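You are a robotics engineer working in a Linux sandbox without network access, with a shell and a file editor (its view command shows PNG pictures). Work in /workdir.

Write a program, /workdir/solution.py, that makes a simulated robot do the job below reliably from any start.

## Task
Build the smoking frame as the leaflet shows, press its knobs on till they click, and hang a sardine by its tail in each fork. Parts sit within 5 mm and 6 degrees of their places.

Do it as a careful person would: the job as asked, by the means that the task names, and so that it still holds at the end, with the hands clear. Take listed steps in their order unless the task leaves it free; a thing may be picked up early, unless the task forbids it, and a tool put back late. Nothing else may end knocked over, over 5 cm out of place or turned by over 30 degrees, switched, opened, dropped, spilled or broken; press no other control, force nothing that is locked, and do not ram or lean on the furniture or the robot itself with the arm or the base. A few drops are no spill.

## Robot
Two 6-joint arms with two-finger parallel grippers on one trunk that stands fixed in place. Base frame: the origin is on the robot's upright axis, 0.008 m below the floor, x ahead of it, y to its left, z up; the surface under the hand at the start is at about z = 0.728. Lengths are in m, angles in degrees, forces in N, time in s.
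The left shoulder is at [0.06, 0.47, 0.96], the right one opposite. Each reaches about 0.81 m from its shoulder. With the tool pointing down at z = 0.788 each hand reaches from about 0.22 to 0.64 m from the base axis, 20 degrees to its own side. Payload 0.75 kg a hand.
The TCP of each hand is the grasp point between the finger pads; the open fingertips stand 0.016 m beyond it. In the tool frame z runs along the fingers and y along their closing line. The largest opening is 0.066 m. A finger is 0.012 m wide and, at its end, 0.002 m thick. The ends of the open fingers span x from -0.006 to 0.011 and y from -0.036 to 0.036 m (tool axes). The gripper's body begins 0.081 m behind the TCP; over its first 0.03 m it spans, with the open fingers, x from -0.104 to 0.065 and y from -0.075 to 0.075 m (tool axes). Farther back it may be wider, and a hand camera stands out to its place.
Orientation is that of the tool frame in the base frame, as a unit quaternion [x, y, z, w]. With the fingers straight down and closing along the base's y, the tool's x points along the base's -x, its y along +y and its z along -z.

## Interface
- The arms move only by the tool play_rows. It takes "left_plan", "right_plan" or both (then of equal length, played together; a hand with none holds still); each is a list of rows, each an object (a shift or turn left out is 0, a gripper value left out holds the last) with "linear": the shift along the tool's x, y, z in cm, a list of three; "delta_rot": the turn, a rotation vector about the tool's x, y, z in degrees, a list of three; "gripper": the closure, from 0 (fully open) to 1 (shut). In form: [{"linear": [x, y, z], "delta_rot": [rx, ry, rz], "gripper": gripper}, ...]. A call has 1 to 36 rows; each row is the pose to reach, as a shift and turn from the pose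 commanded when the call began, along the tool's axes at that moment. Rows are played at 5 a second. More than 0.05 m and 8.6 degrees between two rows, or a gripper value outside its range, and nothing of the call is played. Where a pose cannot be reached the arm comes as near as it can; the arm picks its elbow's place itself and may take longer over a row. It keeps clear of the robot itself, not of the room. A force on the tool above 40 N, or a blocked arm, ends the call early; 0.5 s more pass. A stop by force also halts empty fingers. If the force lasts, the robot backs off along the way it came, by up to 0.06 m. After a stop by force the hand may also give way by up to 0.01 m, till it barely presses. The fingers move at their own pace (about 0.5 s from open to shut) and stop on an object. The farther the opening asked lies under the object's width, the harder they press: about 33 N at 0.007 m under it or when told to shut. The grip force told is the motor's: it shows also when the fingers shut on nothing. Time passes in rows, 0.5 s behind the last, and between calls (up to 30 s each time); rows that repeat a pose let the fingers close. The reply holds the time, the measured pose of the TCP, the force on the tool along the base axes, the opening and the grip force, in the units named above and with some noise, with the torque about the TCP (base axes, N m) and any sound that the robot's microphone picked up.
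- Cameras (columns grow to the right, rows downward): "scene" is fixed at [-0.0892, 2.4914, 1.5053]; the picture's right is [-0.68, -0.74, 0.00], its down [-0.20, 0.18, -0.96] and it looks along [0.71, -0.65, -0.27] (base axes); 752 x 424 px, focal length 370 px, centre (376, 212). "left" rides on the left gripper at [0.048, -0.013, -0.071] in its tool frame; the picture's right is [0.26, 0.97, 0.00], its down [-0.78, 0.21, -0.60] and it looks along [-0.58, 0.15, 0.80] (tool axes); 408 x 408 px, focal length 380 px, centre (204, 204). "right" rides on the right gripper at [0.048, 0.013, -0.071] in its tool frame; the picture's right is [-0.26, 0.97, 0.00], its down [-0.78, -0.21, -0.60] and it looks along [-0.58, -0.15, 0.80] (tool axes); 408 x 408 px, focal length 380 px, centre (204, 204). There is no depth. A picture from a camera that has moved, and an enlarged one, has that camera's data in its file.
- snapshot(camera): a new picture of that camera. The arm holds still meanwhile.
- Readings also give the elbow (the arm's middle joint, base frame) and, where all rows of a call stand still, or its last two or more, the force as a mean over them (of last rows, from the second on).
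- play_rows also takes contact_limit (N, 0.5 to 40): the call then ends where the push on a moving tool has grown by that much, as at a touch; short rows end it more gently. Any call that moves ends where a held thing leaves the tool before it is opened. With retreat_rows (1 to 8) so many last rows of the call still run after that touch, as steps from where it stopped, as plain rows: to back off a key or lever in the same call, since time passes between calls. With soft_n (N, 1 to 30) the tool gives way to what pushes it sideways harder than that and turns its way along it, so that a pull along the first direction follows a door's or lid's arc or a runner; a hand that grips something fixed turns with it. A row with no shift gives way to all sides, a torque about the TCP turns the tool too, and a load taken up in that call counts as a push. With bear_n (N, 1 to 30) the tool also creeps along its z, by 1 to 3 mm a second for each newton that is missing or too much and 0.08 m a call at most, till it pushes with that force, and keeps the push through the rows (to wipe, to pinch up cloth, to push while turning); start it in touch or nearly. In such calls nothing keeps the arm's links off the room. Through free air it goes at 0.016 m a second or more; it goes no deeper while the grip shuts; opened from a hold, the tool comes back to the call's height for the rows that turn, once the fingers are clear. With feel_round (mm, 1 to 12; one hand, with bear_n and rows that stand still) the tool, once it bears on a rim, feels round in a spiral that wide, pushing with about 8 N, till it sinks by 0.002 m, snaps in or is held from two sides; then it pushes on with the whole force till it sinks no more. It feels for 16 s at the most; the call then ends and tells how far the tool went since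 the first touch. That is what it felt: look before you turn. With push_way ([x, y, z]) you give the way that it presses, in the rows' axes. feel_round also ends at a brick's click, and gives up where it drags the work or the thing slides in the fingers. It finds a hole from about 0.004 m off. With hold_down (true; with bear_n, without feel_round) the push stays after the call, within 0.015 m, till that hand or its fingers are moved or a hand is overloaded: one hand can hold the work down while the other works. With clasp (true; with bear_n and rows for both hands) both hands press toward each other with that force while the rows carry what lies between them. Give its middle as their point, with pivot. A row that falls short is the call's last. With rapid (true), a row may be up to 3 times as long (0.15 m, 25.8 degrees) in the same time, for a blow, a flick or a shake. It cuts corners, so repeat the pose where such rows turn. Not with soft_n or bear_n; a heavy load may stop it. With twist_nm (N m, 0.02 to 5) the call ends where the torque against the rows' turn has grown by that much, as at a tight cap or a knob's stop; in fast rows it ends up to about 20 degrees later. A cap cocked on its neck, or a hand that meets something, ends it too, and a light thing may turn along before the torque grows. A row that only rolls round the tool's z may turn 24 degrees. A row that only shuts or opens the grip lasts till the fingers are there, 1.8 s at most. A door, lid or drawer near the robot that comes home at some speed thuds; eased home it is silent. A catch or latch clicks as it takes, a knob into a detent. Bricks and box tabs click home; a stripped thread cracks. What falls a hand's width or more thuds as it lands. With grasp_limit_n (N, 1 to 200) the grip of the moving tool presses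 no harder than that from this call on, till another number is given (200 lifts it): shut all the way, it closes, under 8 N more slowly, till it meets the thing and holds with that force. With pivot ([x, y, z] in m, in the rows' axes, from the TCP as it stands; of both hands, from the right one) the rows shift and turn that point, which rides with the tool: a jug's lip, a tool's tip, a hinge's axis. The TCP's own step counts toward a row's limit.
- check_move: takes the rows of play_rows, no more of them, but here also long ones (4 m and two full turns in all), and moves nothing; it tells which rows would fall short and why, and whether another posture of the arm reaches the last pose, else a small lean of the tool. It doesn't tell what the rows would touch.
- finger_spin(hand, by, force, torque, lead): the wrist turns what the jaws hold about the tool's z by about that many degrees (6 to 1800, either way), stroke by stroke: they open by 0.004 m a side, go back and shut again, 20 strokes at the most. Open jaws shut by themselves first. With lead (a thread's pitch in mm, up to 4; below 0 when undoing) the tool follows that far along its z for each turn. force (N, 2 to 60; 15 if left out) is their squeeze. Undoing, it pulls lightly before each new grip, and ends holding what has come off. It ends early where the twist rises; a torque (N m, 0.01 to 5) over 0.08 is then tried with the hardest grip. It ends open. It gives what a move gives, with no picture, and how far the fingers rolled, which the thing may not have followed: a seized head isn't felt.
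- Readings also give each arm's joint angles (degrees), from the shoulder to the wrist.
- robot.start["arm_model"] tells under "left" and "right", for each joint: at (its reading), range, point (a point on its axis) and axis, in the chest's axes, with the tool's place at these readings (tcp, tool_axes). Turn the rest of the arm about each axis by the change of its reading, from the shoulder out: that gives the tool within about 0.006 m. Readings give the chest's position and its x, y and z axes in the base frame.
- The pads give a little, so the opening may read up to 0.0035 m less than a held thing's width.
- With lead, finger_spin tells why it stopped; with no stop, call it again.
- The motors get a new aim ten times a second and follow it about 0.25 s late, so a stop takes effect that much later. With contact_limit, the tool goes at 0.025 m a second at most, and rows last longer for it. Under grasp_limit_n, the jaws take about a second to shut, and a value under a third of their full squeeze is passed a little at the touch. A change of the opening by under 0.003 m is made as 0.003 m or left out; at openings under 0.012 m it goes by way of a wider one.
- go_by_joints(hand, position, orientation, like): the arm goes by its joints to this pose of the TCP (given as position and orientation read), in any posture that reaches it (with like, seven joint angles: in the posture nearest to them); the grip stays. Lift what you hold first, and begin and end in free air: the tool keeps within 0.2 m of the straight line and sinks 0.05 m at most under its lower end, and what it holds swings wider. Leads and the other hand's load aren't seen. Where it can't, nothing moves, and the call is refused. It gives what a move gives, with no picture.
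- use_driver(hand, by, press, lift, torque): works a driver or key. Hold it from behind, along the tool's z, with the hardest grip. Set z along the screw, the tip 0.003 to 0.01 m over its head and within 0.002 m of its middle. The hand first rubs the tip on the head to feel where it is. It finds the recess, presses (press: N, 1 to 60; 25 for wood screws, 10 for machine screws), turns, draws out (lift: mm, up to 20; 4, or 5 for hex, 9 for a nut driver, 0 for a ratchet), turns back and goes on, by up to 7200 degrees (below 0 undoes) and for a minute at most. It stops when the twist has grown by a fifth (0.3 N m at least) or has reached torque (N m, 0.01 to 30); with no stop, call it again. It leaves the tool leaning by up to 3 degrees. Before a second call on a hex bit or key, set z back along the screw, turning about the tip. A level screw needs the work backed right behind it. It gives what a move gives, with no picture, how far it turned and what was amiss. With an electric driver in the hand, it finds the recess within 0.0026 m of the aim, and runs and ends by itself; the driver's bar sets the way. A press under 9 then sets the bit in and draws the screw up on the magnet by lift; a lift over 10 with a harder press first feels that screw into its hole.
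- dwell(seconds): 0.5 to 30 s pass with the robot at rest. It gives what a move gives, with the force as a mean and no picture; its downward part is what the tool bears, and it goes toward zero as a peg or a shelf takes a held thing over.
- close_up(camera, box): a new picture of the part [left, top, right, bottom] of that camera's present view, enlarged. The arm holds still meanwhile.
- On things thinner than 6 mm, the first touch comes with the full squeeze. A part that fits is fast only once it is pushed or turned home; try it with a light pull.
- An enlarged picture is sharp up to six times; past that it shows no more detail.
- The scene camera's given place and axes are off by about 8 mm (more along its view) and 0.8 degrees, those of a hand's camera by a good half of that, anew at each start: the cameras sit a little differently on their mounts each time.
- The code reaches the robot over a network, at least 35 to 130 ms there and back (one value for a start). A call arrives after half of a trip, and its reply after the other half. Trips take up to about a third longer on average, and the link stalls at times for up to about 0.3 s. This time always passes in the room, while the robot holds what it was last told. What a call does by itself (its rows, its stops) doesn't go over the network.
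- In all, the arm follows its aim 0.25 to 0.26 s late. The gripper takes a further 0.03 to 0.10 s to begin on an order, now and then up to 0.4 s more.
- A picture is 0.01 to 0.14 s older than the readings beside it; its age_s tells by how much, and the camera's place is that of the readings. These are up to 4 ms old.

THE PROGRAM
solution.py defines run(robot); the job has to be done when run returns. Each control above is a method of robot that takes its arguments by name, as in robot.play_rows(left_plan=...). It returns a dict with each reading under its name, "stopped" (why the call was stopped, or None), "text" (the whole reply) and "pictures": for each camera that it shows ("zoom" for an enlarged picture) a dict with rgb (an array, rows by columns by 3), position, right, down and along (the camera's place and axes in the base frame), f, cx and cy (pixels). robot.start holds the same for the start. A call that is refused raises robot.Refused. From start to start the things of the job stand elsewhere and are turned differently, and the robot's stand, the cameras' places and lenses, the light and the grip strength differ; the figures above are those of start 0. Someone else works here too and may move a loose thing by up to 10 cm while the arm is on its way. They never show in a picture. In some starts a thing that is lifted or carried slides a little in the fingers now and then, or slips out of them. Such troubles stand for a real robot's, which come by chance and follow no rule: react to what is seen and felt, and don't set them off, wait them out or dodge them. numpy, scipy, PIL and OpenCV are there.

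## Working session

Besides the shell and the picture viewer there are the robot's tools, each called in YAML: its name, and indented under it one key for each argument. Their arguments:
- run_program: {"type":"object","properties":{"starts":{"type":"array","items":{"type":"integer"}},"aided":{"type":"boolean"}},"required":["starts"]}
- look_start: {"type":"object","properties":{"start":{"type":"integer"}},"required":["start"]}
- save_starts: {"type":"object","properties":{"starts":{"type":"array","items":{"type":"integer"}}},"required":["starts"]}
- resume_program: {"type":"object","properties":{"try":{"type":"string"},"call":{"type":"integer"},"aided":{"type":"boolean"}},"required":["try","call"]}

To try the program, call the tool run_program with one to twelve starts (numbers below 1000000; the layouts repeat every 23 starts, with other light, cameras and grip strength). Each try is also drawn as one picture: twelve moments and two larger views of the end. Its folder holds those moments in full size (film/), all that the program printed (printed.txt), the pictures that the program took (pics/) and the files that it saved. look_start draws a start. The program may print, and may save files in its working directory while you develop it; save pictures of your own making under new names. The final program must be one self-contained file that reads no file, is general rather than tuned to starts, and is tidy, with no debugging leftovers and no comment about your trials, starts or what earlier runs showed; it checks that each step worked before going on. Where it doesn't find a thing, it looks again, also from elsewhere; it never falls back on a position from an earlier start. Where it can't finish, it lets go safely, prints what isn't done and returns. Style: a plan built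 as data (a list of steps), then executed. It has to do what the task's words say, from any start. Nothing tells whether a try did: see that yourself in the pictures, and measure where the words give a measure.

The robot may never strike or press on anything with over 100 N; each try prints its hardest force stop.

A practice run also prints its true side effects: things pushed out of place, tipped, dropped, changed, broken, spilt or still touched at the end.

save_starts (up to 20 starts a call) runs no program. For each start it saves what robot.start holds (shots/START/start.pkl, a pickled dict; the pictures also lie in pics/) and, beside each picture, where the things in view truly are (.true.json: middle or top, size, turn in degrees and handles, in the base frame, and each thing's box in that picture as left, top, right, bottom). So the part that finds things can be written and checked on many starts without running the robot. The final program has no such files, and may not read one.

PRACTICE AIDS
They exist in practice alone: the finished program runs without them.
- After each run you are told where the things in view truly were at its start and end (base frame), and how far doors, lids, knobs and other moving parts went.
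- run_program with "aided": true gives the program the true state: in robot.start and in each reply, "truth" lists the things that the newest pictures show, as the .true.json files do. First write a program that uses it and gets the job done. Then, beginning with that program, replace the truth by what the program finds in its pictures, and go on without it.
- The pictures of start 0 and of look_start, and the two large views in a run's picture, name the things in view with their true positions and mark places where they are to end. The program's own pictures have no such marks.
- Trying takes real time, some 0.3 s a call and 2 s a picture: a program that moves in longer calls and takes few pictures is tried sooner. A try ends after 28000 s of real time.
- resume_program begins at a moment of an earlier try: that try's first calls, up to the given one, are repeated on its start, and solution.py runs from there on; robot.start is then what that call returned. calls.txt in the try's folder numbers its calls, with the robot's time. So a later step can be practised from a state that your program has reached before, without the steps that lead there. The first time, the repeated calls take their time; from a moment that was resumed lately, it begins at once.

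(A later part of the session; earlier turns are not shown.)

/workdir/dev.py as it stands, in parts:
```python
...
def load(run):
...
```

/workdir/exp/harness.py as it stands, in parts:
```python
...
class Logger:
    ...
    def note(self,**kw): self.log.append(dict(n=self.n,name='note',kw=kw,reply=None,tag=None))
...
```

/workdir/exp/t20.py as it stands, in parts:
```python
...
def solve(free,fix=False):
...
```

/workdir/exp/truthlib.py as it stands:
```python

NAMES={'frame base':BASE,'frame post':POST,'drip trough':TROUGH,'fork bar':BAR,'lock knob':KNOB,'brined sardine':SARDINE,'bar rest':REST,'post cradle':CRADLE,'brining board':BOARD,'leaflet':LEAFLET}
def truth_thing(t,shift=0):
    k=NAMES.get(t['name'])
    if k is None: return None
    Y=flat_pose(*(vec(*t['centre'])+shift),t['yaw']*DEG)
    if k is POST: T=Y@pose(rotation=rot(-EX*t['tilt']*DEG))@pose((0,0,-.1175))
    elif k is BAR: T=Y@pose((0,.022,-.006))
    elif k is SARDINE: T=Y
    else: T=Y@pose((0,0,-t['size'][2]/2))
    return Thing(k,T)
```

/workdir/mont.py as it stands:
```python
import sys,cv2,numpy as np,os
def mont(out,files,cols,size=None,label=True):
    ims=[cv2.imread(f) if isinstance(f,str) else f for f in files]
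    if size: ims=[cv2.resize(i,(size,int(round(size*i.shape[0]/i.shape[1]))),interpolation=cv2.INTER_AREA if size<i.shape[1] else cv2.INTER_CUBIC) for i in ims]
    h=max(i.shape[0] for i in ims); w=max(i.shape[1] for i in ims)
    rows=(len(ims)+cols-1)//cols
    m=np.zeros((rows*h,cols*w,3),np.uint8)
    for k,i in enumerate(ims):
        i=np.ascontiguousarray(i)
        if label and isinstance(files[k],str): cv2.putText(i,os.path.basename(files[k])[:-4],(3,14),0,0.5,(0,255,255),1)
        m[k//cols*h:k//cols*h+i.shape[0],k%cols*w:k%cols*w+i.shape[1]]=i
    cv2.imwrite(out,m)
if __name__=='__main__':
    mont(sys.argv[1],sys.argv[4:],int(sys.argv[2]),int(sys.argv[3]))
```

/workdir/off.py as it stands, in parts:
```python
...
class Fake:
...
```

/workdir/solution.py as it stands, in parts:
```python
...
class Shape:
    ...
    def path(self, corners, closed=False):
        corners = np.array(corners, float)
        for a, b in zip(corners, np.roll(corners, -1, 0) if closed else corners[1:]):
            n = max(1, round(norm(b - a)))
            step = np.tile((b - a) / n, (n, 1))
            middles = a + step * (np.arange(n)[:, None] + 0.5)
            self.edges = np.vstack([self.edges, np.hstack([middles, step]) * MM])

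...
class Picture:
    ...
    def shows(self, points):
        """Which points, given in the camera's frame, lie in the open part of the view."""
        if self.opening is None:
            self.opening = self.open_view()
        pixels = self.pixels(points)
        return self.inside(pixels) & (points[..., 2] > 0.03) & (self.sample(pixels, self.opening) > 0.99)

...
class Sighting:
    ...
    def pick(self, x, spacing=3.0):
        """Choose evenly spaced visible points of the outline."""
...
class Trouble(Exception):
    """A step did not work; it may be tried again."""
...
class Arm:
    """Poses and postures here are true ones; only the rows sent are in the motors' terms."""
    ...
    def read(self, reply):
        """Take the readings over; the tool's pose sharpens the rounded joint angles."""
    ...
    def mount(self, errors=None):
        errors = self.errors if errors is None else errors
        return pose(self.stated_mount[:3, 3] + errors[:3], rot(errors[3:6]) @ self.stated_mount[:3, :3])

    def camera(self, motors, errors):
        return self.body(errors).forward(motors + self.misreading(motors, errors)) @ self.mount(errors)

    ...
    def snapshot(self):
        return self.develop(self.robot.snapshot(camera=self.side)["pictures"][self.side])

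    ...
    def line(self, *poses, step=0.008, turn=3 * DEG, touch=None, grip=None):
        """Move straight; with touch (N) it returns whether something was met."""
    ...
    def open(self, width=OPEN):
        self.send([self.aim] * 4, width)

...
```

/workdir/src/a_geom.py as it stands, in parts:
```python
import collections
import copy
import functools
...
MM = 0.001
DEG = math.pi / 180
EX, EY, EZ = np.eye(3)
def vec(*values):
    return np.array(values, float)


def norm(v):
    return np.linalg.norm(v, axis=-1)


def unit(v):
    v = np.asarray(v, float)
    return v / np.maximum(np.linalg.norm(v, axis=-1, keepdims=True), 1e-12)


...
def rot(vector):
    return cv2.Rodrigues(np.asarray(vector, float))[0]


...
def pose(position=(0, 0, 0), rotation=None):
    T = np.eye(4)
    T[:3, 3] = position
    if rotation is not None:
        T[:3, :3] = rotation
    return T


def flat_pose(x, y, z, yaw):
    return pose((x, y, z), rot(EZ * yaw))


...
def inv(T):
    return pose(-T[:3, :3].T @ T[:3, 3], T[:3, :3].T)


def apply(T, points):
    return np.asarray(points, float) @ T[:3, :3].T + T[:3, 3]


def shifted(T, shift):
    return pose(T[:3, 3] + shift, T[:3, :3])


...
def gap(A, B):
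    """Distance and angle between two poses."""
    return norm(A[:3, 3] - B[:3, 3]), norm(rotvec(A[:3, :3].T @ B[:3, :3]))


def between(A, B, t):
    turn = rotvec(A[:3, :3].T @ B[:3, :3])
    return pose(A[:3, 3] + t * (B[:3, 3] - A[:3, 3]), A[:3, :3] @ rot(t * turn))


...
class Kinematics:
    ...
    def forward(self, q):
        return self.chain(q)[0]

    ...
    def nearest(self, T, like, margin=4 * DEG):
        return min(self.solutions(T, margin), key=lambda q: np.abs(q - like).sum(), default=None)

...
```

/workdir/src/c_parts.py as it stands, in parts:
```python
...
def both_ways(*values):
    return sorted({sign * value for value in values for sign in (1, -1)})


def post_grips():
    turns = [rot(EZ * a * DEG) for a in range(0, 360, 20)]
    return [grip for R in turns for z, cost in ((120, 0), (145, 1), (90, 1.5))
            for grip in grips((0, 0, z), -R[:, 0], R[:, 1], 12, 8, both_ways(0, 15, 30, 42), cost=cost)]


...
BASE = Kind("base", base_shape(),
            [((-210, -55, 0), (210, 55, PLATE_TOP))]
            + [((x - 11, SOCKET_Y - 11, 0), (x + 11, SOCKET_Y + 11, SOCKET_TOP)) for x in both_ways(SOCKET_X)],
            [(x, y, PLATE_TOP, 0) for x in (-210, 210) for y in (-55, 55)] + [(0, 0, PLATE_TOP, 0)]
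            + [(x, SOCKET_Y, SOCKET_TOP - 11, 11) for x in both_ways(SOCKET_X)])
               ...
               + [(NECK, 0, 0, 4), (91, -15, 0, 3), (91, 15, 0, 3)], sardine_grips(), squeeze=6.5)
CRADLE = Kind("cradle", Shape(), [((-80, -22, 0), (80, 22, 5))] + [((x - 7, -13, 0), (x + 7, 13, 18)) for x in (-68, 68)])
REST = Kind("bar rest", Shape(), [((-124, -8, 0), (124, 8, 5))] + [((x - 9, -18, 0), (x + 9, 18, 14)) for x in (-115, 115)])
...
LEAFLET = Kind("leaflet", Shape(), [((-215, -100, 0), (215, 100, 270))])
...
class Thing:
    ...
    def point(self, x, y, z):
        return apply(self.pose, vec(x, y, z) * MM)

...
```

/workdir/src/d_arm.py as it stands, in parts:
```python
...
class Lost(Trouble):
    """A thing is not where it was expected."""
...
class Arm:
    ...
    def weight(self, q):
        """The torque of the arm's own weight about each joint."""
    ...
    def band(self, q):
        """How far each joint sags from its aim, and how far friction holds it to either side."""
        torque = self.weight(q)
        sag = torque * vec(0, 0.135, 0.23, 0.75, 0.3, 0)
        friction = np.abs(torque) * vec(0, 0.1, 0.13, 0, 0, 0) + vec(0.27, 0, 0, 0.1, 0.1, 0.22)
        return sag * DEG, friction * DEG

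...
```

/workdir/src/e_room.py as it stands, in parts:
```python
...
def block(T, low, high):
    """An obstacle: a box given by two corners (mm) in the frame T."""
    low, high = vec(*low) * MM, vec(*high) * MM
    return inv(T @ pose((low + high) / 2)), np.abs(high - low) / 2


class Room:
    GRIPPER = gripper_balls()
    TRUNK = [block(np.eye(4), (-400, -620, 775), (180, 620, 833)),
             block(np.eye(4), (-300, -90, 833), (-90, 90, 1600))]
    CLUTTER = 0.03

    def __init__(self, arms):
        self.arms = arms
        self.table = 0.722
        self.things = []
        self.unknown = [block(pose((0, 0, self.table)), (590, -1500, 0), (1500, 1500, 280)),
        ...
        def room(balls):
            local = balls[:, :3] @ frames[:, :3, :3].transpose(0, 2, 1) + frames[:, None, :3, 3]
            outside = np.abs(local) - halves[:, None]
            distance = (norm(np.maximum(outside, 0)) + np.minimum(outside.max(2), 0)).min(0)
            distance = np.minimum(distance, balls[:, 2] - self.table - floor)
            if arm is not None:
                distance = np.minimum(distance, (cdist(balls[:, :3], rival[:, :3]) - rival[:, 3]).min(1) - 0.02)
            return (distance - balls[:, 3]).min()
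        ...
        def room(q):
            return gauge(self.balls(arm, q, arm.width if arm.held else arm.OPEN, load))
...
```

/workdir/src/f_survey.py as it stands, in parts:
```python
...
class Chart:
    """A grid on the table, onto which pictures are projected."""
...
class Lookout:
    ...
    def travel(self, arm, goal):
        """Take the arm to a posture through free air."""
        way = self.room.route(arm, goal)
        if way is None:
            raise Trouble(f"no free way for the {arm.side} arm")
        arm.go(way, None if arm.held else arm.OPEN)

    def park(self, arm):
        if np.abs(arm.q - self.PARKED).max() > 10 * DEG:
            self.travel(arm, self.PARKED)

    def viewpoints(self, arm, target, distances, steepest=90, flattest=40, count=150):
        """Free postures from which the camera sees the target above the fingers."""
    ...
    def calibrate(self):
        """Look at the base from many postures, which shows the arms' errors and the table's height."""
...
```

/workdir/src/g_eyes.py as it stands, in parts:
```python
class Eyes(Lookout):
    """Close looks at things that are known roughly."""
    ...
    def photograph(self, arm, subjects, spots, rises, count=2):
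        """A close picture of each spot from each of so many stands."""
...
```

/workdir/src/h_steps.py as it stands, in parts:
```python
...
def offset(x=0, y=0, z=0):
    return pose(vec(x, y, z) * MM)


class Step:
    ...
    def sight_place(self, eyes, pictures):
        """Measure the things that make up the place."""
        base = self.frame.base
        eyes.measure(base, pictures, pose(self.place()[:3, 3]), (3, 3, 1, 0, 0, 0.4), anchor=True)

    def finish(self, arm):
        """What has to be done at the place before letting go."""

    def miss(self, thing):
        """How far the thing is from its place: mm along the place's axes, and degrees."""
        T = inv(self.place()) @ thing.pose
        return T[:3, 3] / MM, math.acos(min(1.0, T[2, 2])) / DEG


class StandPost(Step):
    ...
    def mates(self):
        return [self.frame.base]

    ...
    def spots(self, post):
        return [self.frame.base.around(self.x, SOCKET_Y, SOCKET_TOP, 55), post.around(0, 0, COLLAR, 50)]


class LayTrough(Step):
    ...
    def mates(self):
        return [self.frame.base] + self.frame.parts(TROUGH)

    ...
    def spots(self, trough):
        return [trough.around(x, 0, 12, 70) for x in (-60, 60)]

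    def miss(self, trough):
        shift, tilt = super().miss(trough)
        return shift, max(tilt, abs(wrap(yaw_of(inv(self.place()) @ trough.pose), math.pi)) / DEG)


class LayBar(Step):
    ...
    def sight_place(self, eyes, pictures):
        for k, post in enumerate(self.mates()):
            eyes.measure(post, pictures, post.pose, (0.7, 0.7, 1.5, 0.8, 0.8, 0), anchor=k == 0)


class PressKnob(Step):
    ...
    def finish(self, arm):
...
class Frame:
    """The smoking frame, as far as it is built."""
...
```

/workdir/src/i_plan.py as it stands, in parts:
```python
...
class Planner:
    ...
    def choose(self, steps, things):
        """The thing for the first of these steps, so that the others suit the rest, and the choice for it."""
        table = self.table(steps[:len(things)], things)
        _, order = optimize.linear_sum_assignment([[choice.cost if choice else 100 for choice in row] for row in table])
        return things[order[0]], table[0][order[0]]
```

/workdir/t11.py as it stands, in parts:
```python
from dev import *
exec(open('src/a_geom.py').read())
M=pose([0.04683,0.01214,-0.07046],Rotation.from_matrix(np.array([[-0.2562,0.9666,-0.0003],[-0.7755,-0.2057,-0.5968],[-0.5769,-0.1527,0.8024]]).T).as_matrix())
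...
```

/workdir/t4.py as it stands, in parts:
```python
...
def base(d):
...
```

View /workdir/my/a.png

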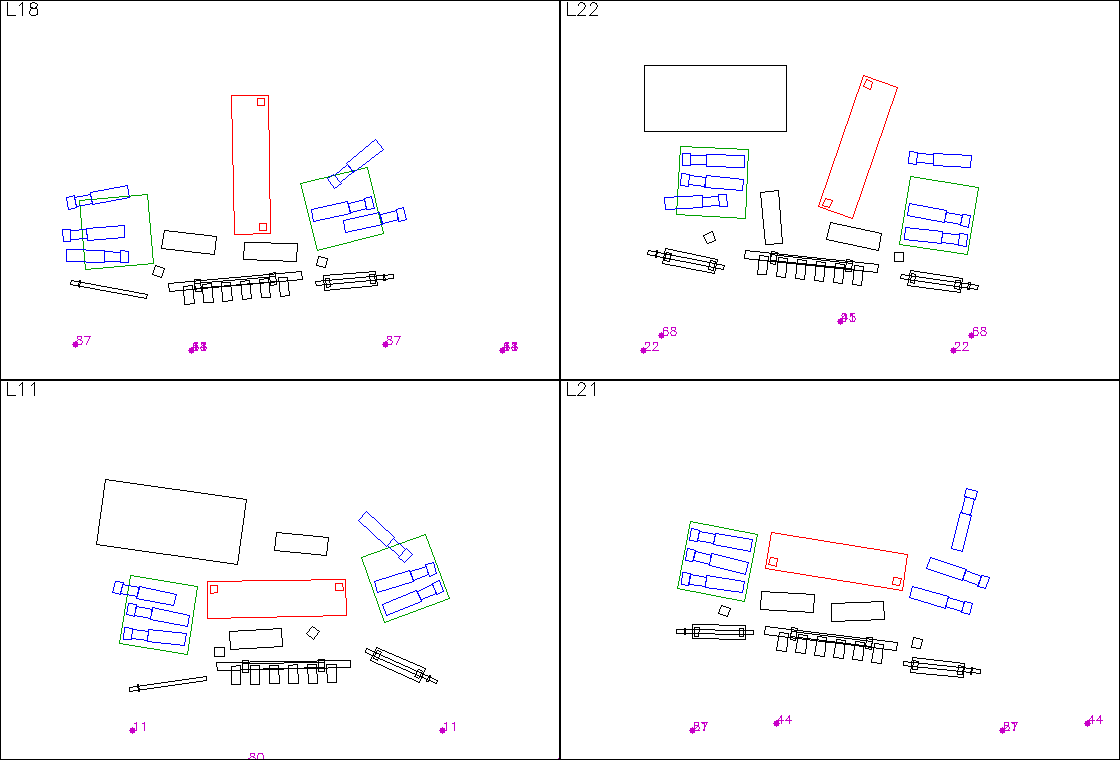

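View /workdir/my/b.png

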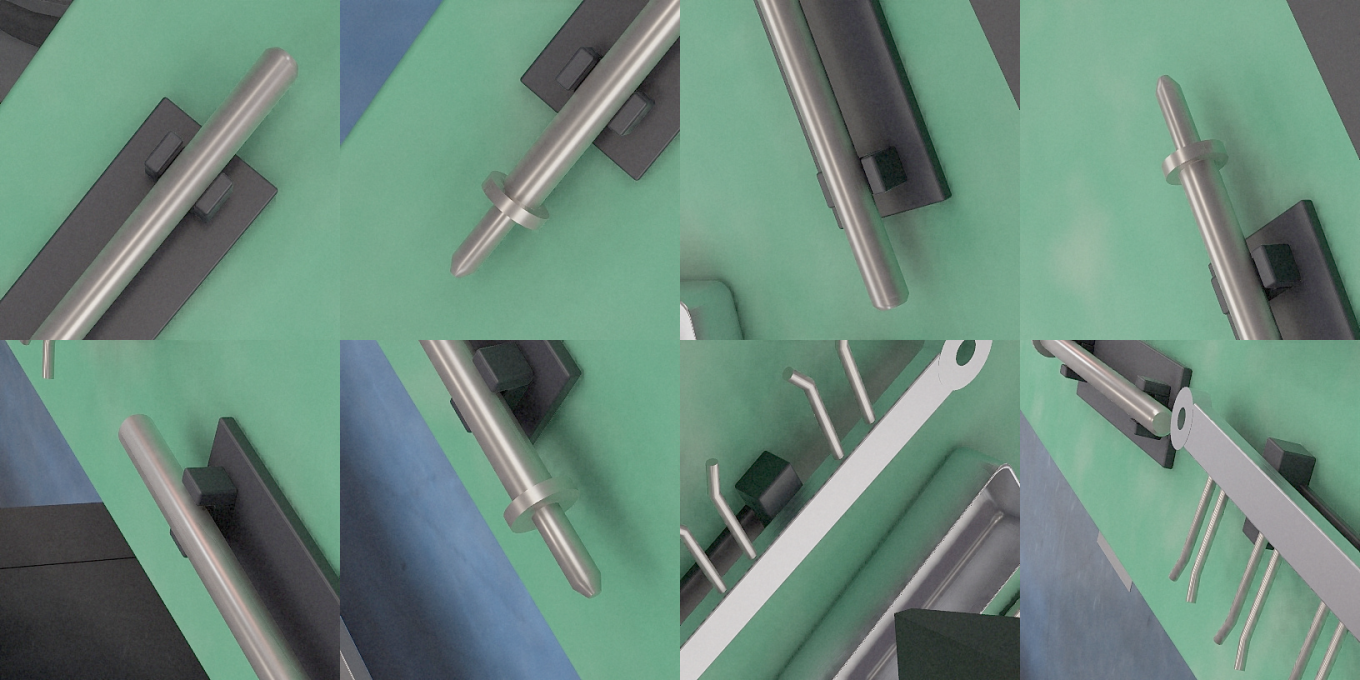

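```bash
cd /workdir && python3 - <<'EOF'
def sub(f,a,b,n=1):
    s=open(f).read(); assert a in s,(f,a); open(f,'w').write(s.replace(a,b,n))
f='src/c_parts.py'
sub(f,'[((-80, -22, 0), (80, 22, 5))] + [((x - 7, -13, 0), (x + 7, 13, 18)) for x in (-68, 68)]','[((-80, -22, 0), (80, 22, 4))] + [((x - 8, -15, 0), (x + 8, 15, 18)) for x in (-66, 66)]')
sub(f,'R[:, 1], 12, 8, both_ways(0, 15, 30, 42), cost=cost)','R[:, 1], 12, 7, both_ways(0, 15, 30, 42), room=7, cost=cost)')
open('src/f_survey.py','a').write('''
    def sharpness(self, arm, camera, points):
        """How well a camera sees these points on the table, from 0 to 1."""
        rays = camera[:3, 3] - points
        over_trunk = points[:, 0] + rays[:, 0] * (Room.TRUNK_TOP - points[:, 2]) / rays[:, 2] > Room.TRUNK_FRONT
        return arm.lens.shows(apply(inv(camera), points)) * over_trunk * np.clip(0.42 * rays[:, 2] / norm(rays) ** 2, 0, 1) ** 2

    def sweep(self, points, views):
        """Take pictures till these points on the table are each seen well two or three times."""
        wanted, pictures = np.full(len(points), 2.2), []
        for arm in self.arms:
            other = self.room.other(arm)
            own = norm(points - arm.kin.shoulder) < norm(points - other.kin.shoulder)
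            if not (wanted * own).any():
                continue
            self.park(other)
            targets = points[self.rng.choice(np.flatnonzero(own), 30)]
            postures = [q for target in targets for q in self.viewpoints(arm, target, (0.33, 0.6), flattest=42, count=6)]
            seen = np.array([self.sharpness(arm, arm.kin.forward(q) @ arm.mount(), points) for q in postures])
            for _ in range(min(len(postures), math.ceil(views * own.mean()))):
                gains = np.minimum(seen, wanted) @ (wanted * (0.4 + own))
                k = np.argmax(gains / (1 + 0.08 * np.abs(np.array(postures) - arm.q).max(1)))
                if gains[k] < 0.02 * len(points):
                    break
                with contextlib.suppress(Trouble):
                    self.travel(arm, postures[k])
                    pictures.append(arm.snapshot())
                    wanted = np.maximum(wanted - seen[k], 0)
                seen[k] = 0
        return pictures
''')
sub('src/a_geom.py','import copy','import contextlib\nimport copy')
sub('src/e_room.py','''    TRUNK = [block(np.eye(4), (-400, -620, 775), (180, 620, 833)),''','''    TRUNK_FRONT, TRUNK_TOP = 0.18, 0.833
    TRUNK = [block(pose((TRUNK_FRONT, 0, TRUNK_TOP)), (-580, -620, -58), (0, 620, 0)),''')
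EOF
cat > src/j_work.py <<'EOF'


# ---------------------------------------------------------------------------
# Doing the steps
# ---------------------------------------------------------------------------

class Job:
    def __init__(self, robot):
        self.eyes = Eyes(robot)
        self.room = self.eyes.room
        self.planner = Planner(self.room)
        self.frame = None

    def take(self, choice):
        """Grip a thing, after a last look at it, and lift it."""
        arm, thing, grip = choice.arm, choice.thing, choice.grip
        self.eyes.park(self.room.other(arm))
        self.eyes.travel(arm, choice.pick.postures[0])
        self.eyes.measure(thing, [arm.snapshot()], pose((thing.pose @ grip.tool)[:3, 3]), (3, 3, 0.7, 0, 0, 1.5))
        tool = thing.pose @ grip.tool
        arm.line(tool @ offset(z=-20), grip=grip.opening)
        arm.settle(tool @ offset(z=-20), frame=tool[:3, :3])
        arm.line(tool, step=0.005)
        arm.settle(tool, (1.5, 1, 1), (1.5, 1.5, 1.5), frame=tool[:3, :3], tries=2)
        arm.shut(thing.kind.squeeze)
        if not -5 * MM < arm.width - grip.width < 3 * MM:
            arm.open(grip.opening)
            arm.line(tool @ BACK_OFF)
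            raise Lost(thing)
        arm.held, thing.grip = thing, grip
        arm.line(shifted(tool, 0.025 * EZ), shifted(tool @ BACK_OFF, 0.025 * EZ))

    def observe(self, arm, step, count):
        """Let the other hand's camera measure the held thing against its place."""
        thing = arm.held
        thing.pose = arm.tool @ inv(thing.grip.tool)
        pictures = self.eyes.photograph(self.room.other(arm), [thing] + step.mates(), step.spots(thing), step.rises, count)
        step.sight_place(self.eyes, pictures)
        self.eyes.measure(thing, pictures, arm.tool @ offset(z=10), vec(3, 1.5, 2, 1.5, 3, 1.5) * count / 2)
        thing.grip = thing.grip._replace(tool=inv(thing.pose) @ arm.tool)

    def advance(self, arm, step, way):
        """Go on to the way's end in short stages; False if something stands in the way."""
        place, grip = step.place(), arm.held.grip.tool
        hover, gate, end = (place @ T @ grip for T in way.path[-3:])
        tip = apply(inv(grip), vec(*step.tip) * MM)
        arm.line(hover, gate, step=0.004)
        arm.settle(gate, step.slack, step.twist_slack, tip, place[:3, :3])
        stages = math.ceil(gap(gate, end)[0] / 0.011)
        for k in range(stages):
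            goal = between(gate, end, (k + 1) / stages)
            arm.line(goal, step=0.0025)
            lag = (goal - arm.tool)[:3, 3] @ unit((end - gate)[:3, 3])
            print('   lag', round(lag / MM, 1), (goal - arm.tool)[:3, 3] / MM, arm.force)  # DEBUG
            if lag > 5 * MM:
                return False
        return True

    def put(self, arm, step, option):
        """Bring the held thing into its place."""
        thing, way = arm.held, option.way

        def tools():
            return [step.place() @ T @ thing.grip.tool for T in way.path]

        self.eyes.travel(arm, option.postures[0])
        arm.bound_for = option.postures
        if len(way.path) > 3:
            self.observe(arm, step, 2)
            arm.line(*tools()[:-2])
        for _ in range(5):
            self.observe(arm, step, 2)
            distance, angle = gap(arm.tool, tools()[-3])
            print('  hover off', round(distance / MM, 1), round(angle / DEG, 1))  # DEBUG
            if distance < 8 * MM and angle < 5 * DEG:
                if self.advance(arm, step, way):
                    self.observe(arm, step, 1)
                    print('  end off', vec(*gap(arm.tool, tools()[-1])) / (MM, DEG))  # DEBUG
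                    if gap(arm.tool, tools()[-1])[0] < 6 * MM:
                        return
                arm.line(tools()[-2])
            arm.line(tools()[-3])
        raise Trouble(f"{step} does not go in")

    def let_go(self, arm):
        thing = arm.held
        thing.pose = arm.tool @ inv(thing.grip.tool)
        arm.open(thing.grip.opening)
        arm.held, arm.bound_for = None, []
        arm.line(arm.tool @ BACK_OFF)

    def confirm(self, watcher, step, thing):
        """Look whether a thing that was let go sits in its place."""
        pictures = self.eyes.photograph(watcher, [thing] + step.mates(), step.spots(thing), step.rises)
        step.sight_place(self.eyes, pictures)
        self.eyes.measure(thing, pictures, pose(thing.point(*step.tip)), (2, 2, 3, 2, 2, 2))
        print('  sits', *step.miss(thing))  # DEBUG

    def do(self, step):
        steps = [step] + [s for s in self.frame.steps if s.kind is step.kind and not s.thing and s is not step]
        thing, choice = self.planner.choose(steps, [t for t in self.room.things if t.kind is step.kind and not t.fitted])
        print(step, choice and (choice.arm.side, round(choice.cost, 1), (choice.put.postures[-2] / DEG).round()), 'call', self.eyes.robot.n)  # DEBUG
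        self.take(choice)
        self.put(choice.arm, step, choice.put)
        step.finish(choice.arm)
        self.let_go(choice.arm)
        self.confirm(self.room.other(choice.arm), step, thing)
        step.thing, thing.fitted = thing, True
EOF
cat > exp/dbg.py <<'EOF'

_measure=Eyes.measure
def measure(self,thing,pictures,frame,sigma,*a,**k):
    before=thing.pose;n=self.robot.n
    rec=dict(fit=thing.kind.name,guess=before,frame=frame,sigma=sigma,pics=[p.n for p in pictures],cams=[p.camera for p in pictures],tools={a.side:(a.tool,a.width) for a in self.arms},things=[(t.kind.name,t.pose) for t in self.room.things if t is not thing])
    try: f=_measure(self,thing,pictures,frame,sigma,*a,**k)
    except Lost: self.robot.note(pose=None,**rec);print('    LOST',thing.kind.name,n);raise
    self.robot.note(pose=f.pose,places=[s.place(f.x) for s in f.sightings],**rec)
    print('    fit',n,thing.kind.name,(f.x[:6]/np.repeat((MM,DEG),3)).round(1),np.round(f.scores,2),(f.x[6:]/DEG).round(2));return f
Eyes.measure=measure
_develop=Arm.develop
def develop(self,data):
    p=_develop(self,data);p.n=getattr(self.robot,'n',0);return p
Arm.develop=develop
_settle=Arm.settle
def settle(self,*a,**k):
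    n=self.robot.n;r=_settle(self,*a,**k);print('    settle',self.robot.n-n,round(r,2));return r
Arm.settle=settle
_shut=Arm.shut
def shut(self,*a,**k):
    _shut(self,*a,**k);print('    shut',round(self.width/MM,1))
Arm.shut=shut
def truth_now(robot):
    out=[]
    for e in robot.log:
        for t in ((e['reply'] or {}).get('truth') or []):
            out=[o for o in out if o['name']!=t['name'] or norm(np.subtract(o['centre'],t['centre']))>0.015]+[t]
    return out
def begin(robot):
    J=Job(robot);E=J.eyes;R=J.room;base=E.calibrate()
    robot.note(errors={a.side:a.errors for a in E.arms},base=base)
    g=Chart((0.2,base[1,3]-0.66),(0.86,base[1,3]+0.67),0.03).xy.reshape(-1,2)
    ps=E.sweep(np.column_stack([g,np.full(len(g),R.table)]),18);robot.note(sweep=[p.n for p in ps]);print('sweep',len(ps),robot.n)
    T=truth_now(robot);tb=next(t for t in T if t['name']=='frame base');sh=base[:3,3]-truth_thing(tb).pose[:3,3];print('truth shift',sh/MM)
    R.things=[t for t in(truth_thing(t,sh) for t in T) if t];R.unknown=[]
    b=next(t for t in R.things if t.kind is BASE);b.pose=base;J.frame=Frame(b)
    if not any(t.kind is LEAFLET for t in R.things): R.things.append(Thing(LEAFLET,flat_pose(base[0,3]+.25,base[1,3]+.31,R.table,math.pi/2)))
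    print(collections.Counter(t.kind.name for t in R.things))
    return J
EOF
cat > exp/e8.py <<'EOF'

def run(robot):
    J=begin(robot)
    for s in J.frame.steps: J.do(s)
    for a in J.room.arms: J.eyes.park(a)
EOF
cat > build.sh <<'EOF'
#!/bin/bash
cd /workdir; cat src/[a-y]_*.py exp/truthlib.py exp/dbg.py $1 exp/harness.py > solution.py; python3 -m py_compile solution.py
EOF
./build.sh exp/e8.py; python3 exp/t31.py 1 7
```

```text
  1 L1  0.54 +0.07  -90 l1  r1  l1  r4  l4  l1  r1  l1  r4  l1  r1  l1  r2  14s
  7 L7  0.48 -0.09  -83 l3  r1  r2  r0  r2  l1  r1  REL r1  l1  r0  l1  r1  18s
```

run_program:
  starts: [1]
  aided: true

```text
start 1: the program ran to its end; ended at 613 s after 299 calls; force stops 0; side effects: none; picture: runs/017_start1/film.png
truly, at the start (base frame, m): frame base middle [0.536, 0.065, 0.735], turned -90.0 degrees; frame post middle [0.341, 0.451, 0.734], turned -12.0 degrees; drip trough middle [0.414, 0.168, 0.728], turned -97.0 degrees; frame post middle [0.282, -0.312, 0.734], turned -176.0 degrees; drip trough middle [0.416, -0.042, 0.728], turned -96.0 degrees; fork bar middle [0.322, 0.063, 0.736], turned -92.0 degrees; brined sardine middle [0.497, 0.48, 0.735], turned -93.0 degrees; brined sardine middle [0.567, 0.448, 0.735], turned 90.0 degrees; brined sardine middle [0.624, 0.516, 0.735], turned 96.0 degrees; brined sardine middle [0.451, -0.337, 0.735], turned -85.0 degrees; brined sardine middle [0.517, -0.335, 0.735], turned -90.0 degrees; brined sardine middle [0.663, -0.338, 0.73], turned -11.0 degrees; lock knob middle [0.44, 0.291, 0.732], turned -58.0 degrees; lock knob middle [0.356, -0.186, 0.732], turned -174.0 degrees; post cradle middle [0.337, 0.439, 0.725], turned -102.0 degrees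; post cradle middle [0.28, -0.299, 0.725], turned -86.0 degrees
truly, at the end (base frame, m): frame base middle [0.536, 0.065, 0.735], turned -90.0 degrees; frame post middle [0.567, 0.255, 0.842], turned 149.0 degrees; drip trough middle [0.526, 0.151, 0.736], turned -90.0 degrees; frame post middle [0.569, -0.125, 0.842], turned 30.0 degrees; drip trough middle [0.525, -0.02, 0.736], turned -90.0 degrees; fork bar middle [0.322, 0.063, 0.736], turned -92.0 degrees; brined sardine middle [0.497, 0.48, 0.735], turned -93.0 degrees; brined sardine middle [0.567, 0.448, 0.735], turned 90.0 degrees; brined sardine middle [0.624, 0.516, 0.735], turned 96.0 degrees; brined sardine middle [0.451, -0.337, 0.735], turned -85.0 degrees; brined sardine middle [0.517, -0.335, 0.735], turned -90.0 degrees; brined sardine middle [0.663, -0.338, 0.73], turned -11.0 degrees; lock knob middle [0.356, -0.186, 0.732], turned -174.0 degrees; leaflet middle [0.789, 0.243, 0.849], turned -94.0 degrees; bar rest middle [0.342, 0.063, 0.723], turned -92.0 degrees; brining board middle [0.567, 0.446, 0.721], turned -88.0 degrees
^^
  File "solution.py", line 1872, in do
    self.take(choice)
    ~~~~~~~~~^^^^^^^^
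  File "solution.py", line 1786, in take
    self.eyes.park(self.room.other(arm))
    ~~~~~~~~~~~~~~^^^^^^^^^^^^^^^^^^^^^^
  File "solution.py", line 1213, in park
    self.travel(arm, self.PARKED)
    ~~~~~~~~~~~^^^^^^^^^^^^^^^^^^
  File "solution.py", line 1209, in travel
    arm.go(way, None if arm.held else arm.OPEN)
    ~~~~~~^^^^^^^^^^^^^^^^^^^^^^^^^^^^^^^^^^^^^
  File "solution.py", line 967, in go
    raise Stopped("the arm came to another posture")
<run_path>.Stopped: the arm came to another posture
```

```bash
cd /workdir; head -90 runs/017_start1/out.txt; cat > exp/calls.py <<'EOF'
import sys; sys.path.insert(0,'/workdir')
from dev import *
log,_=load(sys.argv[1]);a,b=int(sys.argv[2]),int(sys.argv[3])
import re
KN=re.compile(r'^(time_s|(left|right)[_ ](position|orientation|wrist_force|mean force|ft_torque|width|grip_force|joint angles|elbow|joints allow)|chest|head)')
for e in log:
    if a<=e['n']<=b and e['name']!='note':
        r=e['reply'];kw=e['kw'];s=kw.get('hand') or kw.get('camera') or ('left' if 'left_plan' in kw else 'right')
        if r is None: print(e['n'],e['name'],s,'REFUSED',e['refused']);continue
        if s+'_position' not in r: print(e['n'],e['name'],s);continue
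        print(e['n'],e['name'][:4],s[0],len(kw.get(s+'_plan',[])),r['time_s'],r[s+'_position'],np.delete(r[s+'_joint angles'],2).tolist(),r[s+'_wrist_force'],r[s+'_width'],np.delete(np.round(kw['like']),2).tolist() if 'like' in kw else '',[l for l in r['text'].split('\n') if not KN.match(l)] or '')
EOF
python3 exp/calls.py 017 292 299
```

```text
[0.5 0.4 0.4 0.6 0.5 0.6 0.8 0.7 0.8 0.9 0.8 0.6 0.8 0.6 0.8 0.4 0.3 0.4 0.8 0.4 0.8 0.3 0.4 0.5] [0.5321 0.0651 0.7143] -89.64264253754004
sweep 18 119
truth shift [-3.8848  0.089  -2.248 ]
Counter({'sardine': 6, 'board': 2, 'cradle': 2, 'knob': 2, 'post': 2, 'trough': 2, 'leaflet': 1, 'bar rest': 1, 'base': 1, 'fork bar': 1})
the post at -190 mm along the frame ('left', np.float64(0.5), array([ 19.,  34., 120., -13., -50.,   6.])) call 119
    fit 122 post [-1.9  0.5 -0.  -0.   0.  -0.2] [0.86] [0.01 0.  ]
    settle 1 0.51
    settle 1 0.47
    shut 11.1
    fit 141 base [ 0.1  0.6 -0.5 -0.   0.   0.3] [0.87 0.   0.8  0.  ] [-0.    0.02 -0.05 -0.  ]
    fit 141 post [ 1.7  1.4 -0.4  0.1  0.  -0.3] [0.73 0.83 0.8  0.87] [-0.01 -0.   -0.    0.01]
  hover off 4.2 0.7
    settle 7 0.94
   lag -5.9 [ 1.34   -0.7395  5.9269] [-3.3  2.5  0.3]
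   lag -4.9 [ 1.9091 -0.9411  4.8907] [-4.2  2.1  0.8]
   lag -2.5 [ 0.9062 -0.5831  2.5087] [-4.3  1.8  3.2]
    fit 154 base [-0.2  0.5 -0.5  0.   0.  -0.1] [0.75 0.  ] [-0.01 -0.  ]
    fit 154 post [-0.1  0.2 -0.2 -0.  -0.8  0.1] [0.79 0.84] [ 0. -0.]
  end off [2.1961 0.4268]
    fit 164 base [ 0.6  0.1 -0.4  0.  -0.  -0.2] [0.76 0.   0.8  0.  ] [-0.07 -0.05 -0.03  0.01]
    fit 164 post [ 0.4 -0.6 -0.2 -0.2  0.5  0. ] [0.77 0.84 0.75 0.86] [-0. -0. -0.  0.]
  sits [ 0.1399 -0.1474  1.2584] 0.16141269665501196
the post at +190 mm along the frame ('right', np.float64(0.8), array([ 36.,  40., 104.,   9., -41.,  -6.])) call 164
    fit 171 post [-0.6 -0.4  0.2 -0.   0.  -0.2] [0.82] [-0. -0.]
    settle 1 0.86
    settle 1 0.39
    shut 11.1
    fit 187 base [ 0.5 -0.8  1.3  0.   0.  -0.1] [0.85 0.   0.79 0.  ] [-0.04 -0.03 -0.03  0.11]
    fit 187 post [ 2.2 -0.7 -0.2  0.   0.4 -0.2] [0.85 0.79 0.72 0.82] [-0.02 -0.   -0.01 -0.01]
  hover off 8.7 1.1
    fit 193 base [-0.2  0.1  0.2 -0.   0.  -0. ] [0.79 0.   0.8  0.  ] [-0.01  0.09  0.01 -0.05]
    fit 193 post [-0.2  0.1 -0.1 -0.  -0.   0. ] [0.66 0.82 0.8  0.78] [-0.01 -0.01 -0.01 -0.02]
  hover off 7.7 1.0
    settle 2 0.56
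   lag -5.6 [1.2545 0.7589 5.6483] [-2.  -2.2  1.2]
   lag -1.6 [ 1.1053 -0.0746  1.641 ] [-1.8 -1.9  3.7]
   lag -0.6 [-0.4371 -0.0993  0.5612] [-2.8 -2.9  1.3]
    fit 202 base [-0.3  0.2  0.5 -0.   0.  -0.1] [0.83 0.  ] [0.07 0.02]
    fit 202 post [-1.4 -1.1 -2.   0.1 -1.2 -0.6] [0.84 0.79] [ 0. -0.]
  end off [2.0093 1.3963]
    fit 216 base [-0.3 -0.1 -0.2  0.   0.   0.3] [0.84 0.   0.85 0.  ] [ 0.05 -0.06 -0.01  0.05]
    fit 216 post [-3.1  1.1 -3.5 -0.2  1.5  0. ] [0.82 0.76 0.82 0.87] [-0. -0. -0. -0.]
  sits [0.2568 0.0726 0.4962] 0.13665000254972345
the trough at -86 mm along the frame ('left', np.float64(0.9), array([ 35.,  58.,  55.,  -0.,  67., -55.])) call 216
    fit 223 trough [-0.9 -0.8 -0.3 -0.   0.   0. ] [0.82] [-0.   -0.01]
    settle 0 0.77
    settle 2 2.19
    shut 53.2
    fit 237 base [ 0.1  1.3 -1.8 -0.   0.  -0.1] [0.87 0.9  0.74 0.68] [0.03 0.18 0.   0.03]
    fit 237 trough [ 2.7  1.2  1.2  0.7 -0.   0.1] [0.78 0.79 0.83 0.86] [-0.01 -0.    0.   -0.01]
  hover off 3.4 1.0
    settle 3 0.93
   lag -0.6 [-0.7165 -0.0194  0.5791] [-7.2  5.9  3.2]
    fit 245 base [-0.3 -1.6  2.1 -0.   0.   0. ] [0.62 0.76] [0.01 0.  ]
    fit 245 trough [ 0.4  0.3 -0.2  0.1  0.3 -0.1] [0.82 0.83] [-0.  0.]
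  end off [3.4357 0.2243]
    fit 255 base [-0.2  0.1  0.8 -0.   0.   0. ] [0.75 0.74 0.77 0.84] [ 0.03 -0.11 -0.11 -0.11]
    fit 255 trough [-0.1 -1.5  1.2 -0.2  0.2  0. ] [0.84 0.88 0.85 0.84] [-0.    0.01 -0.01 -0.  ]
  sits [-0.4507  1.5412 -0.5651] 0.09042852682235848
the trough at +86 mm along the frame ('right', np.float64(3.6), array([ 44.,  61.,  49.,   3.,  51., -50.])) call 255
    fit 261 trough [ 0.1  1.  -0.4 -0.   0.  -0.1] [0.88] [ 0.01 -0.  ]
    settle 0 0.44
    settle 1 0.65
    shut 53.2
    fit 273 base [ 1.  -0.9 -2.7  0.   0.   0. ] [0.73 0.79 0.78 0.74] [ 0.12  0.03 -0.16 -0.07]
    fit 273 trough [ 2.3 -0.3  0.4 -0.3 -0.1 -0.1] [0.82 0.83 0.92 0.88] [ 0.   -0.01  0.    0.  ]
  hover off 2.7 0.7
    settle 5 0.68
   lag -0.1 [-0.7925 -0.7754  0.0989] [-6.3 -6.9  2.8]
    fit 286 base [-0.2 -2.8  0.6  0.  -0.   0. ] [0.76 0.8 ] [-0.09  0.02]
    fit 286 trough [ 1.   0.3 -0.9  0.7  0.3  0.1] [0.79 0.78] [ 0. -0.]
  end off [2.4153 0.9564]
    fit 297 base [0.9 3.6 0.9 0.  0.  0.1] [0.74 0.75 0.71 0.81] [ 0.13 -0.01  0.22  0.08]
    fit 297 trough [-0.1  2.1 -5.8  0.2 12.9  0.4] [0.8  0.8  0.86 0.87] [-0.    0.01 -0.   -0.01]
  sits [-0.7572 -0.5773  0.03  ] 0.16890210168808295
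the fork bar at +0 mm along the frame ('left', np.float64(4.4), array([ 44.,  39.,  56., -23.,  64.,  51.])) call 297
Traceback (most recent call last):
  File "solution.py", line 1959, in run
    try: _run(L)
         ~~~~^^^
  File "solution.py", line 1931, in run
    for s in J.frame.steps: J.do(s)
                            ~~~~^^^
  File "solution.py", line 1872, in do
    self.take(choice)
    ~~~~~~~~~^^^^^^^^
  File "solution.py", line 1786, in take
    self.eyes.park(self.room.other(arm))
    ~~~~~~~~~~~~~~^^^^^^^^^^^^^^^^^^^^^^
  File "solution.py", line 1213, in park
292 play l 10 594.8 [0.2877, 0.0049, 0.9026] [72.6, 19.1, 107.5, -60.2, 26.7, 140.3] [0.4, -1.9, 2.1] 0.0659  
293 close_up left
294 close_up left
295 play l 26 600.7 [0.5122, 0.2119, 1.005] [10.2, 34.0, 70.2, 60.6, 88.0, 23.7] [3.0, -0.8, 0.8] 0.0659  
296 close_up left
297 close_up left
298 play r 36 611.0 [0.0527, -0.3965, 1.4673] [18.4, -60.7, 72.9, 22.0, 74.2, -21.2] [-0.1, -0.1, 2.2] 0.0659  
299 play r 20 612.6 [-0.0468, -0.4116, 1.3794] [0.2, -82.5, 81.3, 17.2, 85.1, -5.7] [-1.2, -0.3, 2.6] 0.0659  ["right hand out of reach, approached as far as the arm can: row 5 (row 5: the arm would meet the robot's body; short by 0.036 m and 6.0 degrees)"]
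```

```bash
cd /workdir && cat > exp/t34.py <<'EOF'
import sys; sys.path.insert(0,'/workdir')
from off import *
def data(run):
    log,pics=load(run);L=Lookout(Fake(log,pics));D={}
    for a in L.arms:
        T=None;rows=[]
        for e in log[1:]:
            r=e['reply'];kw=e['kw']
            if not r or 'left_position' not in r: continue
            q0=a.motors;a.read(r)
            if kw.get('hand')==a.side and e['name']=='go_by_joints':
                T=pose(kw['position'],Rotation.from_quat(kw['orientation']).as_matrix());continue
            pl=kw.get(a.side+'_plan')
            if not pl or T is None: continue
            if r['stopped'] or 'out of reach' in r['text']: T=None;continue
            Ts=[T]+[T@pose(vec(*x['linear'])/100,rot(vec(*x['delta_rot'])*DEG)) for x in pl];T=Ts[-1]
            A=[a.nominal.nearest(t,a.motors,-4*DEG) for t in Ts[-6:]]
            if any(x is None for x in A): continue
            rest=abs(A[-1]-A[-2]).max()<1e-6
            if rest: rows.append(dict(n=e['n'],aim=A[-1],q=a.motors,q0=q0,d=A[-1]-A[0],rows=len(pl),w=a.weight(a.motors),width=a.width,F=np.r_[r[a.side+'_mean force'] if a.side+'_mean force' in r else r[a.side+'_wrist_force'],r[a.side+'_ft_torque']]))
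        D[a]=rows
    return D
if __name__=='__main__':
  for a,rows in data(sys.argv[1]).items():
    print(a.side)
    for r in rows:
        if int(sys.argv[2])<=r['n']<=int(sys.argv[3]):
            s,f=a.band(r['q'])
            print(r['n'],r['rows'],'moved',((r['q']-r['q0'])/DEG).round(2),'lead',((r['aim']+s-r['q'])/DEG).round(2),'fric',(f/DEG).round(2)[1:3])
EOF
python3 exp/t34.py 017 172 203 | sed -n '/right/,$p'
```

```text
right
172 9 moved [ 2.39  6.92  1.2   5.79 -8.02 -4.5 ] lead [ 0.3   0.43  0.38  0.08 -0.02 -0.19] fric [0.43 0.18]
173 3 moved [-0.02  0.03  0.01 -0.32  0.19  0.49] lead [ 0.12  0.14  0.05 -0.18  0.36  0.08] fric [0.43 0.18]
174 9 moved [ 1.21  3.96  0.04  4.62 -3.61 -4.1 ] lead [ 0.32  0.37  0.36 -0.09 -0.16 -0.11] fric [0.44 0.15]
175 3 moved [ 0.37 -0.02  0.03 -1.41  0.    1.41] lead [ 0.24  0.19  0.03  0.32 -0.04 -0.25] fric [0.44 0.15]
176 6 moved [ 0.03  0.03 -0.01  0.31 -0.1  -0.2 ] lead [ 0.21  0.17  0.04  0.01  0.06 -0.05] fric [0.44 0.15]
177 15 moved [ -3.89 -15.53  -1.77 -12.    16.23  10.8 ] lead [-0.34 -0.77 -0.17  0.2   0.18  0.15] fric [0.39 0.26]
178 21 moved [  9.11   7.9  -15.97  -7.31 -33.34 -45.72] lead [ 0.33 -0.07 -0.1   0.11 -0.34 -0.14] fric [0.55 0.38]
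181 13 moved [  3.95  12.37  -6.06  -4.51 -24.61 -19.81] lead [ 0.44  0.31 -0.24  0.46 -0.24 -0.02] fric [0.71 0.38]
188 6 moved [ 0.14  0.01 -0.32  0.9   0.3  -0.2 ] lead [ 0.39 -1.34 -0.27 -0.03 -0.61 -0.26] fric [0.71 0.38]
194 10 moved [ 0.06  1.65 -0.13 -0.19 -1.87  0.1 ] lead [ 0.31  0.32 -0.29 -0.37 -0.42  0.5 ] fric [0.72 0.37]
195 3 moved [ 0.03 -0.09  0.   -0.6   0.5   0.6 ] lead [ 0.08 -1.08 -0.15 -0.28 -0.54  0.32] fric [0.72 0.37]
196 3 moved [ 0.01 -0.19 -0.03  0.09 -0.71 -0.2 ] lead [ 0.07 -1.22 -0.12  0.24 -0.4  -0.3 ] fric [0.72 0.37]
197 8 moved [ 0.    1.69  0.02 -0.1  -0.91  0.2 ] lead [ 0.19  0.4  -0.49  0.07 -0.56  0.26] fric [0.72 0.36]
198 6 moved [ 0.07  1.15 -0.26 -0.2  -1.31  0.1 ] lead [ 0.19  0.76 -0.48 -0.11 -0.46  0.5 ] fric [0.72 0.35]
199 8 moved [-0.11  1.73 -0.56 -0.41 -1.69  0.79] lead [-0.04  0.56 -0.25  0.05  0.04  0.02] fric [0.73 0.35]
203 4 moved [-0.    0.06 -0.04 -0.1  -0.01 -0.01] lead [-0.02  0.48 -0.21  0.24  0.05  0.02] fric [0.73 0.35]
```

```bash
cd /workdir && cat > exp/t35.py <<'EOF'
exec(open('/workdir/exp/t34.py').read().split("if __name__")[0])
for run in sys.argv[1:]:
  for a,rows in data(run).items():
    print(run,a.side,len(rows))
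    for j in range(6):
        R=[r for r in rows if abs(r['d'][j])>0.3*DEG and np.sign(r['d'][j])*(r['q']-r['q0'])[j]>0.3*DEG and r['width']>0.06]
        X=np.array([(r['w'][j],1,-np.sign(r['d'][j])*abs(r['w'][j]),-np.sign(r['d'][j])) for r in R]);y=np.array([(r['q']-r['aim'])[j]/DEG for r in R])
        c=np.linalg.solve(X.T@X+0.01*np.eye(4),X.T@y);e=y-X@c
        sp=np.array([abs(r['d'][j])/DEG for r in R]);s=-X[:,3]
        print('  J',j+1,len(R),c.round(3),'sd',e.std().round(3),'over(slow,fast)',(e*s)[sp<np.median(sp)].mean().round(2),(e*s)[sp>=np.median(sp)].mean().round(2))
EOF
python3 exp/t35.py 017 016 014_start7
```

```text
017 left 81
  J 1 40 [0.    0.016 0.    0.362] sd 0.178 over(slow,fast) 0.01 -0.01
  J 2 43 [0.155 0.058 0.09  0.101] sd 0.122 over(slow,fast) 0.0 -0.0
  J 3 43 [ 0.246 -0.173  0.073  0.24 ] sd 0.224 over(slow,fast) 0.02 -0.02
  J 4 42 [0.645 0.04  0.198 0.148] sd 0.427 over(slow,fast) -0.08 0.08
  J 5 46 [ 0.575 -0.053  0.01   0.069] sd 0.223 over(slow,fast) 0.03 -0.03
  J 6 44 [-0.381 -0.079 -1.903  0.422] sd 0.366 over(slow,fast) -0.06 0.06
017 right 74
  J 1 38 [0.    0.017 0.    0.277] sd 0.124 over(slow,fast) 0.01 -0.01
  J 2 42 [ 0.182 -0.111  0.065  0.256] sd 0.138 over(slow,fast) -0.01 0.01
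  J 3 40 [-0.039  0.729 -0.057  0.582] sd 0.229 over(slow,fast) -0.04 0.04
  J 4 39 [ 0.678 -0.05  -0.848  0.399] sd 0.415 over(slow,fast) -0.04 0.03
  J 5 43 [ 0.193  0.02  -0.02   0.163] sd 0.154 over(slow,fast) 0.02 -0.02
  J 6 40 [ 0.085  0.013 -0.525  0.35 ] sd 0.486 over(slow,fast) 0.09 -0.09
016 left 12
  J 1 12 [0.    0.021 0.    0.259] sd 0.076 over(slow,fast) -0.03 0.03
  J 2 10 [0.14  0.095 0.051 0.217] sd 0.119 over(slow,fast) 0.02 -0.02
  J 3 12 [ 0.29  -0.424  0.092  0.043] sd 0.179 over(slow,fast) 0.03 -0.03
  J 4 12 [0.29  0.07  0.358 0.166] sd 0.267 over(slow,fast) 0.09 -0.09
  J 5 11 [ 0.521 -0.004  0.156  0.048] sd 0.105 over(slow,fast) 0.03 -0.02
  J 6 12 [ 0.836 -0.074 -1.26   0.52 ] sd 0.331 over(slow,fast) 0.03 -0.03
016 right 28
  J 1 26 [ 0.    -0.059  0.     0.3  ] sd 0.09 over(slow,fast) -0.03 0.03
  J 2 26 [ 0.172 -0.077  0.076  0.209] sd 0.112 over(slow,fast) 0.02 -0.02
  J 3 27 [0.146 0.076 0.02  0.388] sd 0.122 over(slow,fast) 0.07 -0.06
  J 4 27 [ 0.705 -0.058 -0.027  0.106] sd 0.145 over(slow,fast) 0.01 -0.01
  J 5 23 [ 0.415  0.01  -0.065  0.089] sd 0.136 over(slow,fast) 0.01 -0.01
  J 6 28 [ 0.206 -0.1   -0.132  0.28 ] sd 0.19 over(slow,fast) 0.03 -0.03
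014_start7 left 54
  J 1 52 [0.    0.005 0.    0.238] sd 0.116 over(slow,fast) -0.0 0.0
  J 2 48 [0.152 0.096 0.069 0.184] sd 0.113 over(slow,fast) 0.01 -0.01
  J 3 52 [0.113 0.159 0.071 0.208] sd 0.175 over(slow,fast) 0.05 -0.05
  J 4 54 [0.645 0.004 0.001 0.072] sd 0.25 over(slow,fast) 0.09 -0.09
  J 5 48 [0.361 0.033 0.167 0.035] sd 0.141 over(slow,fast) -0.0 0.0
  J 6 52 [ 0.458 -0.022  2.18   0.27 ] sd 0.287 over(slow,fast) 0.06 -0.06
014_start7 right 21
  J 1 20 [0.    0.071 0.    0.337] sd 0.119 over(slow,fast) 0.05 -0.05
  J 2 18 [0.162 0.008 0.065 0.269] sd 0.089 over(slow,fast) 0.03 -0.03
  J 3 18 [ 0.256 -0.285  0.086  0.173] sd 0.184 over(slow,fast) 0.07 -0.07
  J 4 20 [ 0.775 -0.082  0.042  0.127] sd 0.124 over(slow,fast) 0.05 -0.05
  J 5 18 [ 0.345 -0.031  0.025  0.088] sd 0.136 over(slow,fast) -0.0 0.0
  J 6 19 [ 0.521  0.074 -0.971  0.375] sd 0.184 over(slow,fast) 0.11 -0.1
```

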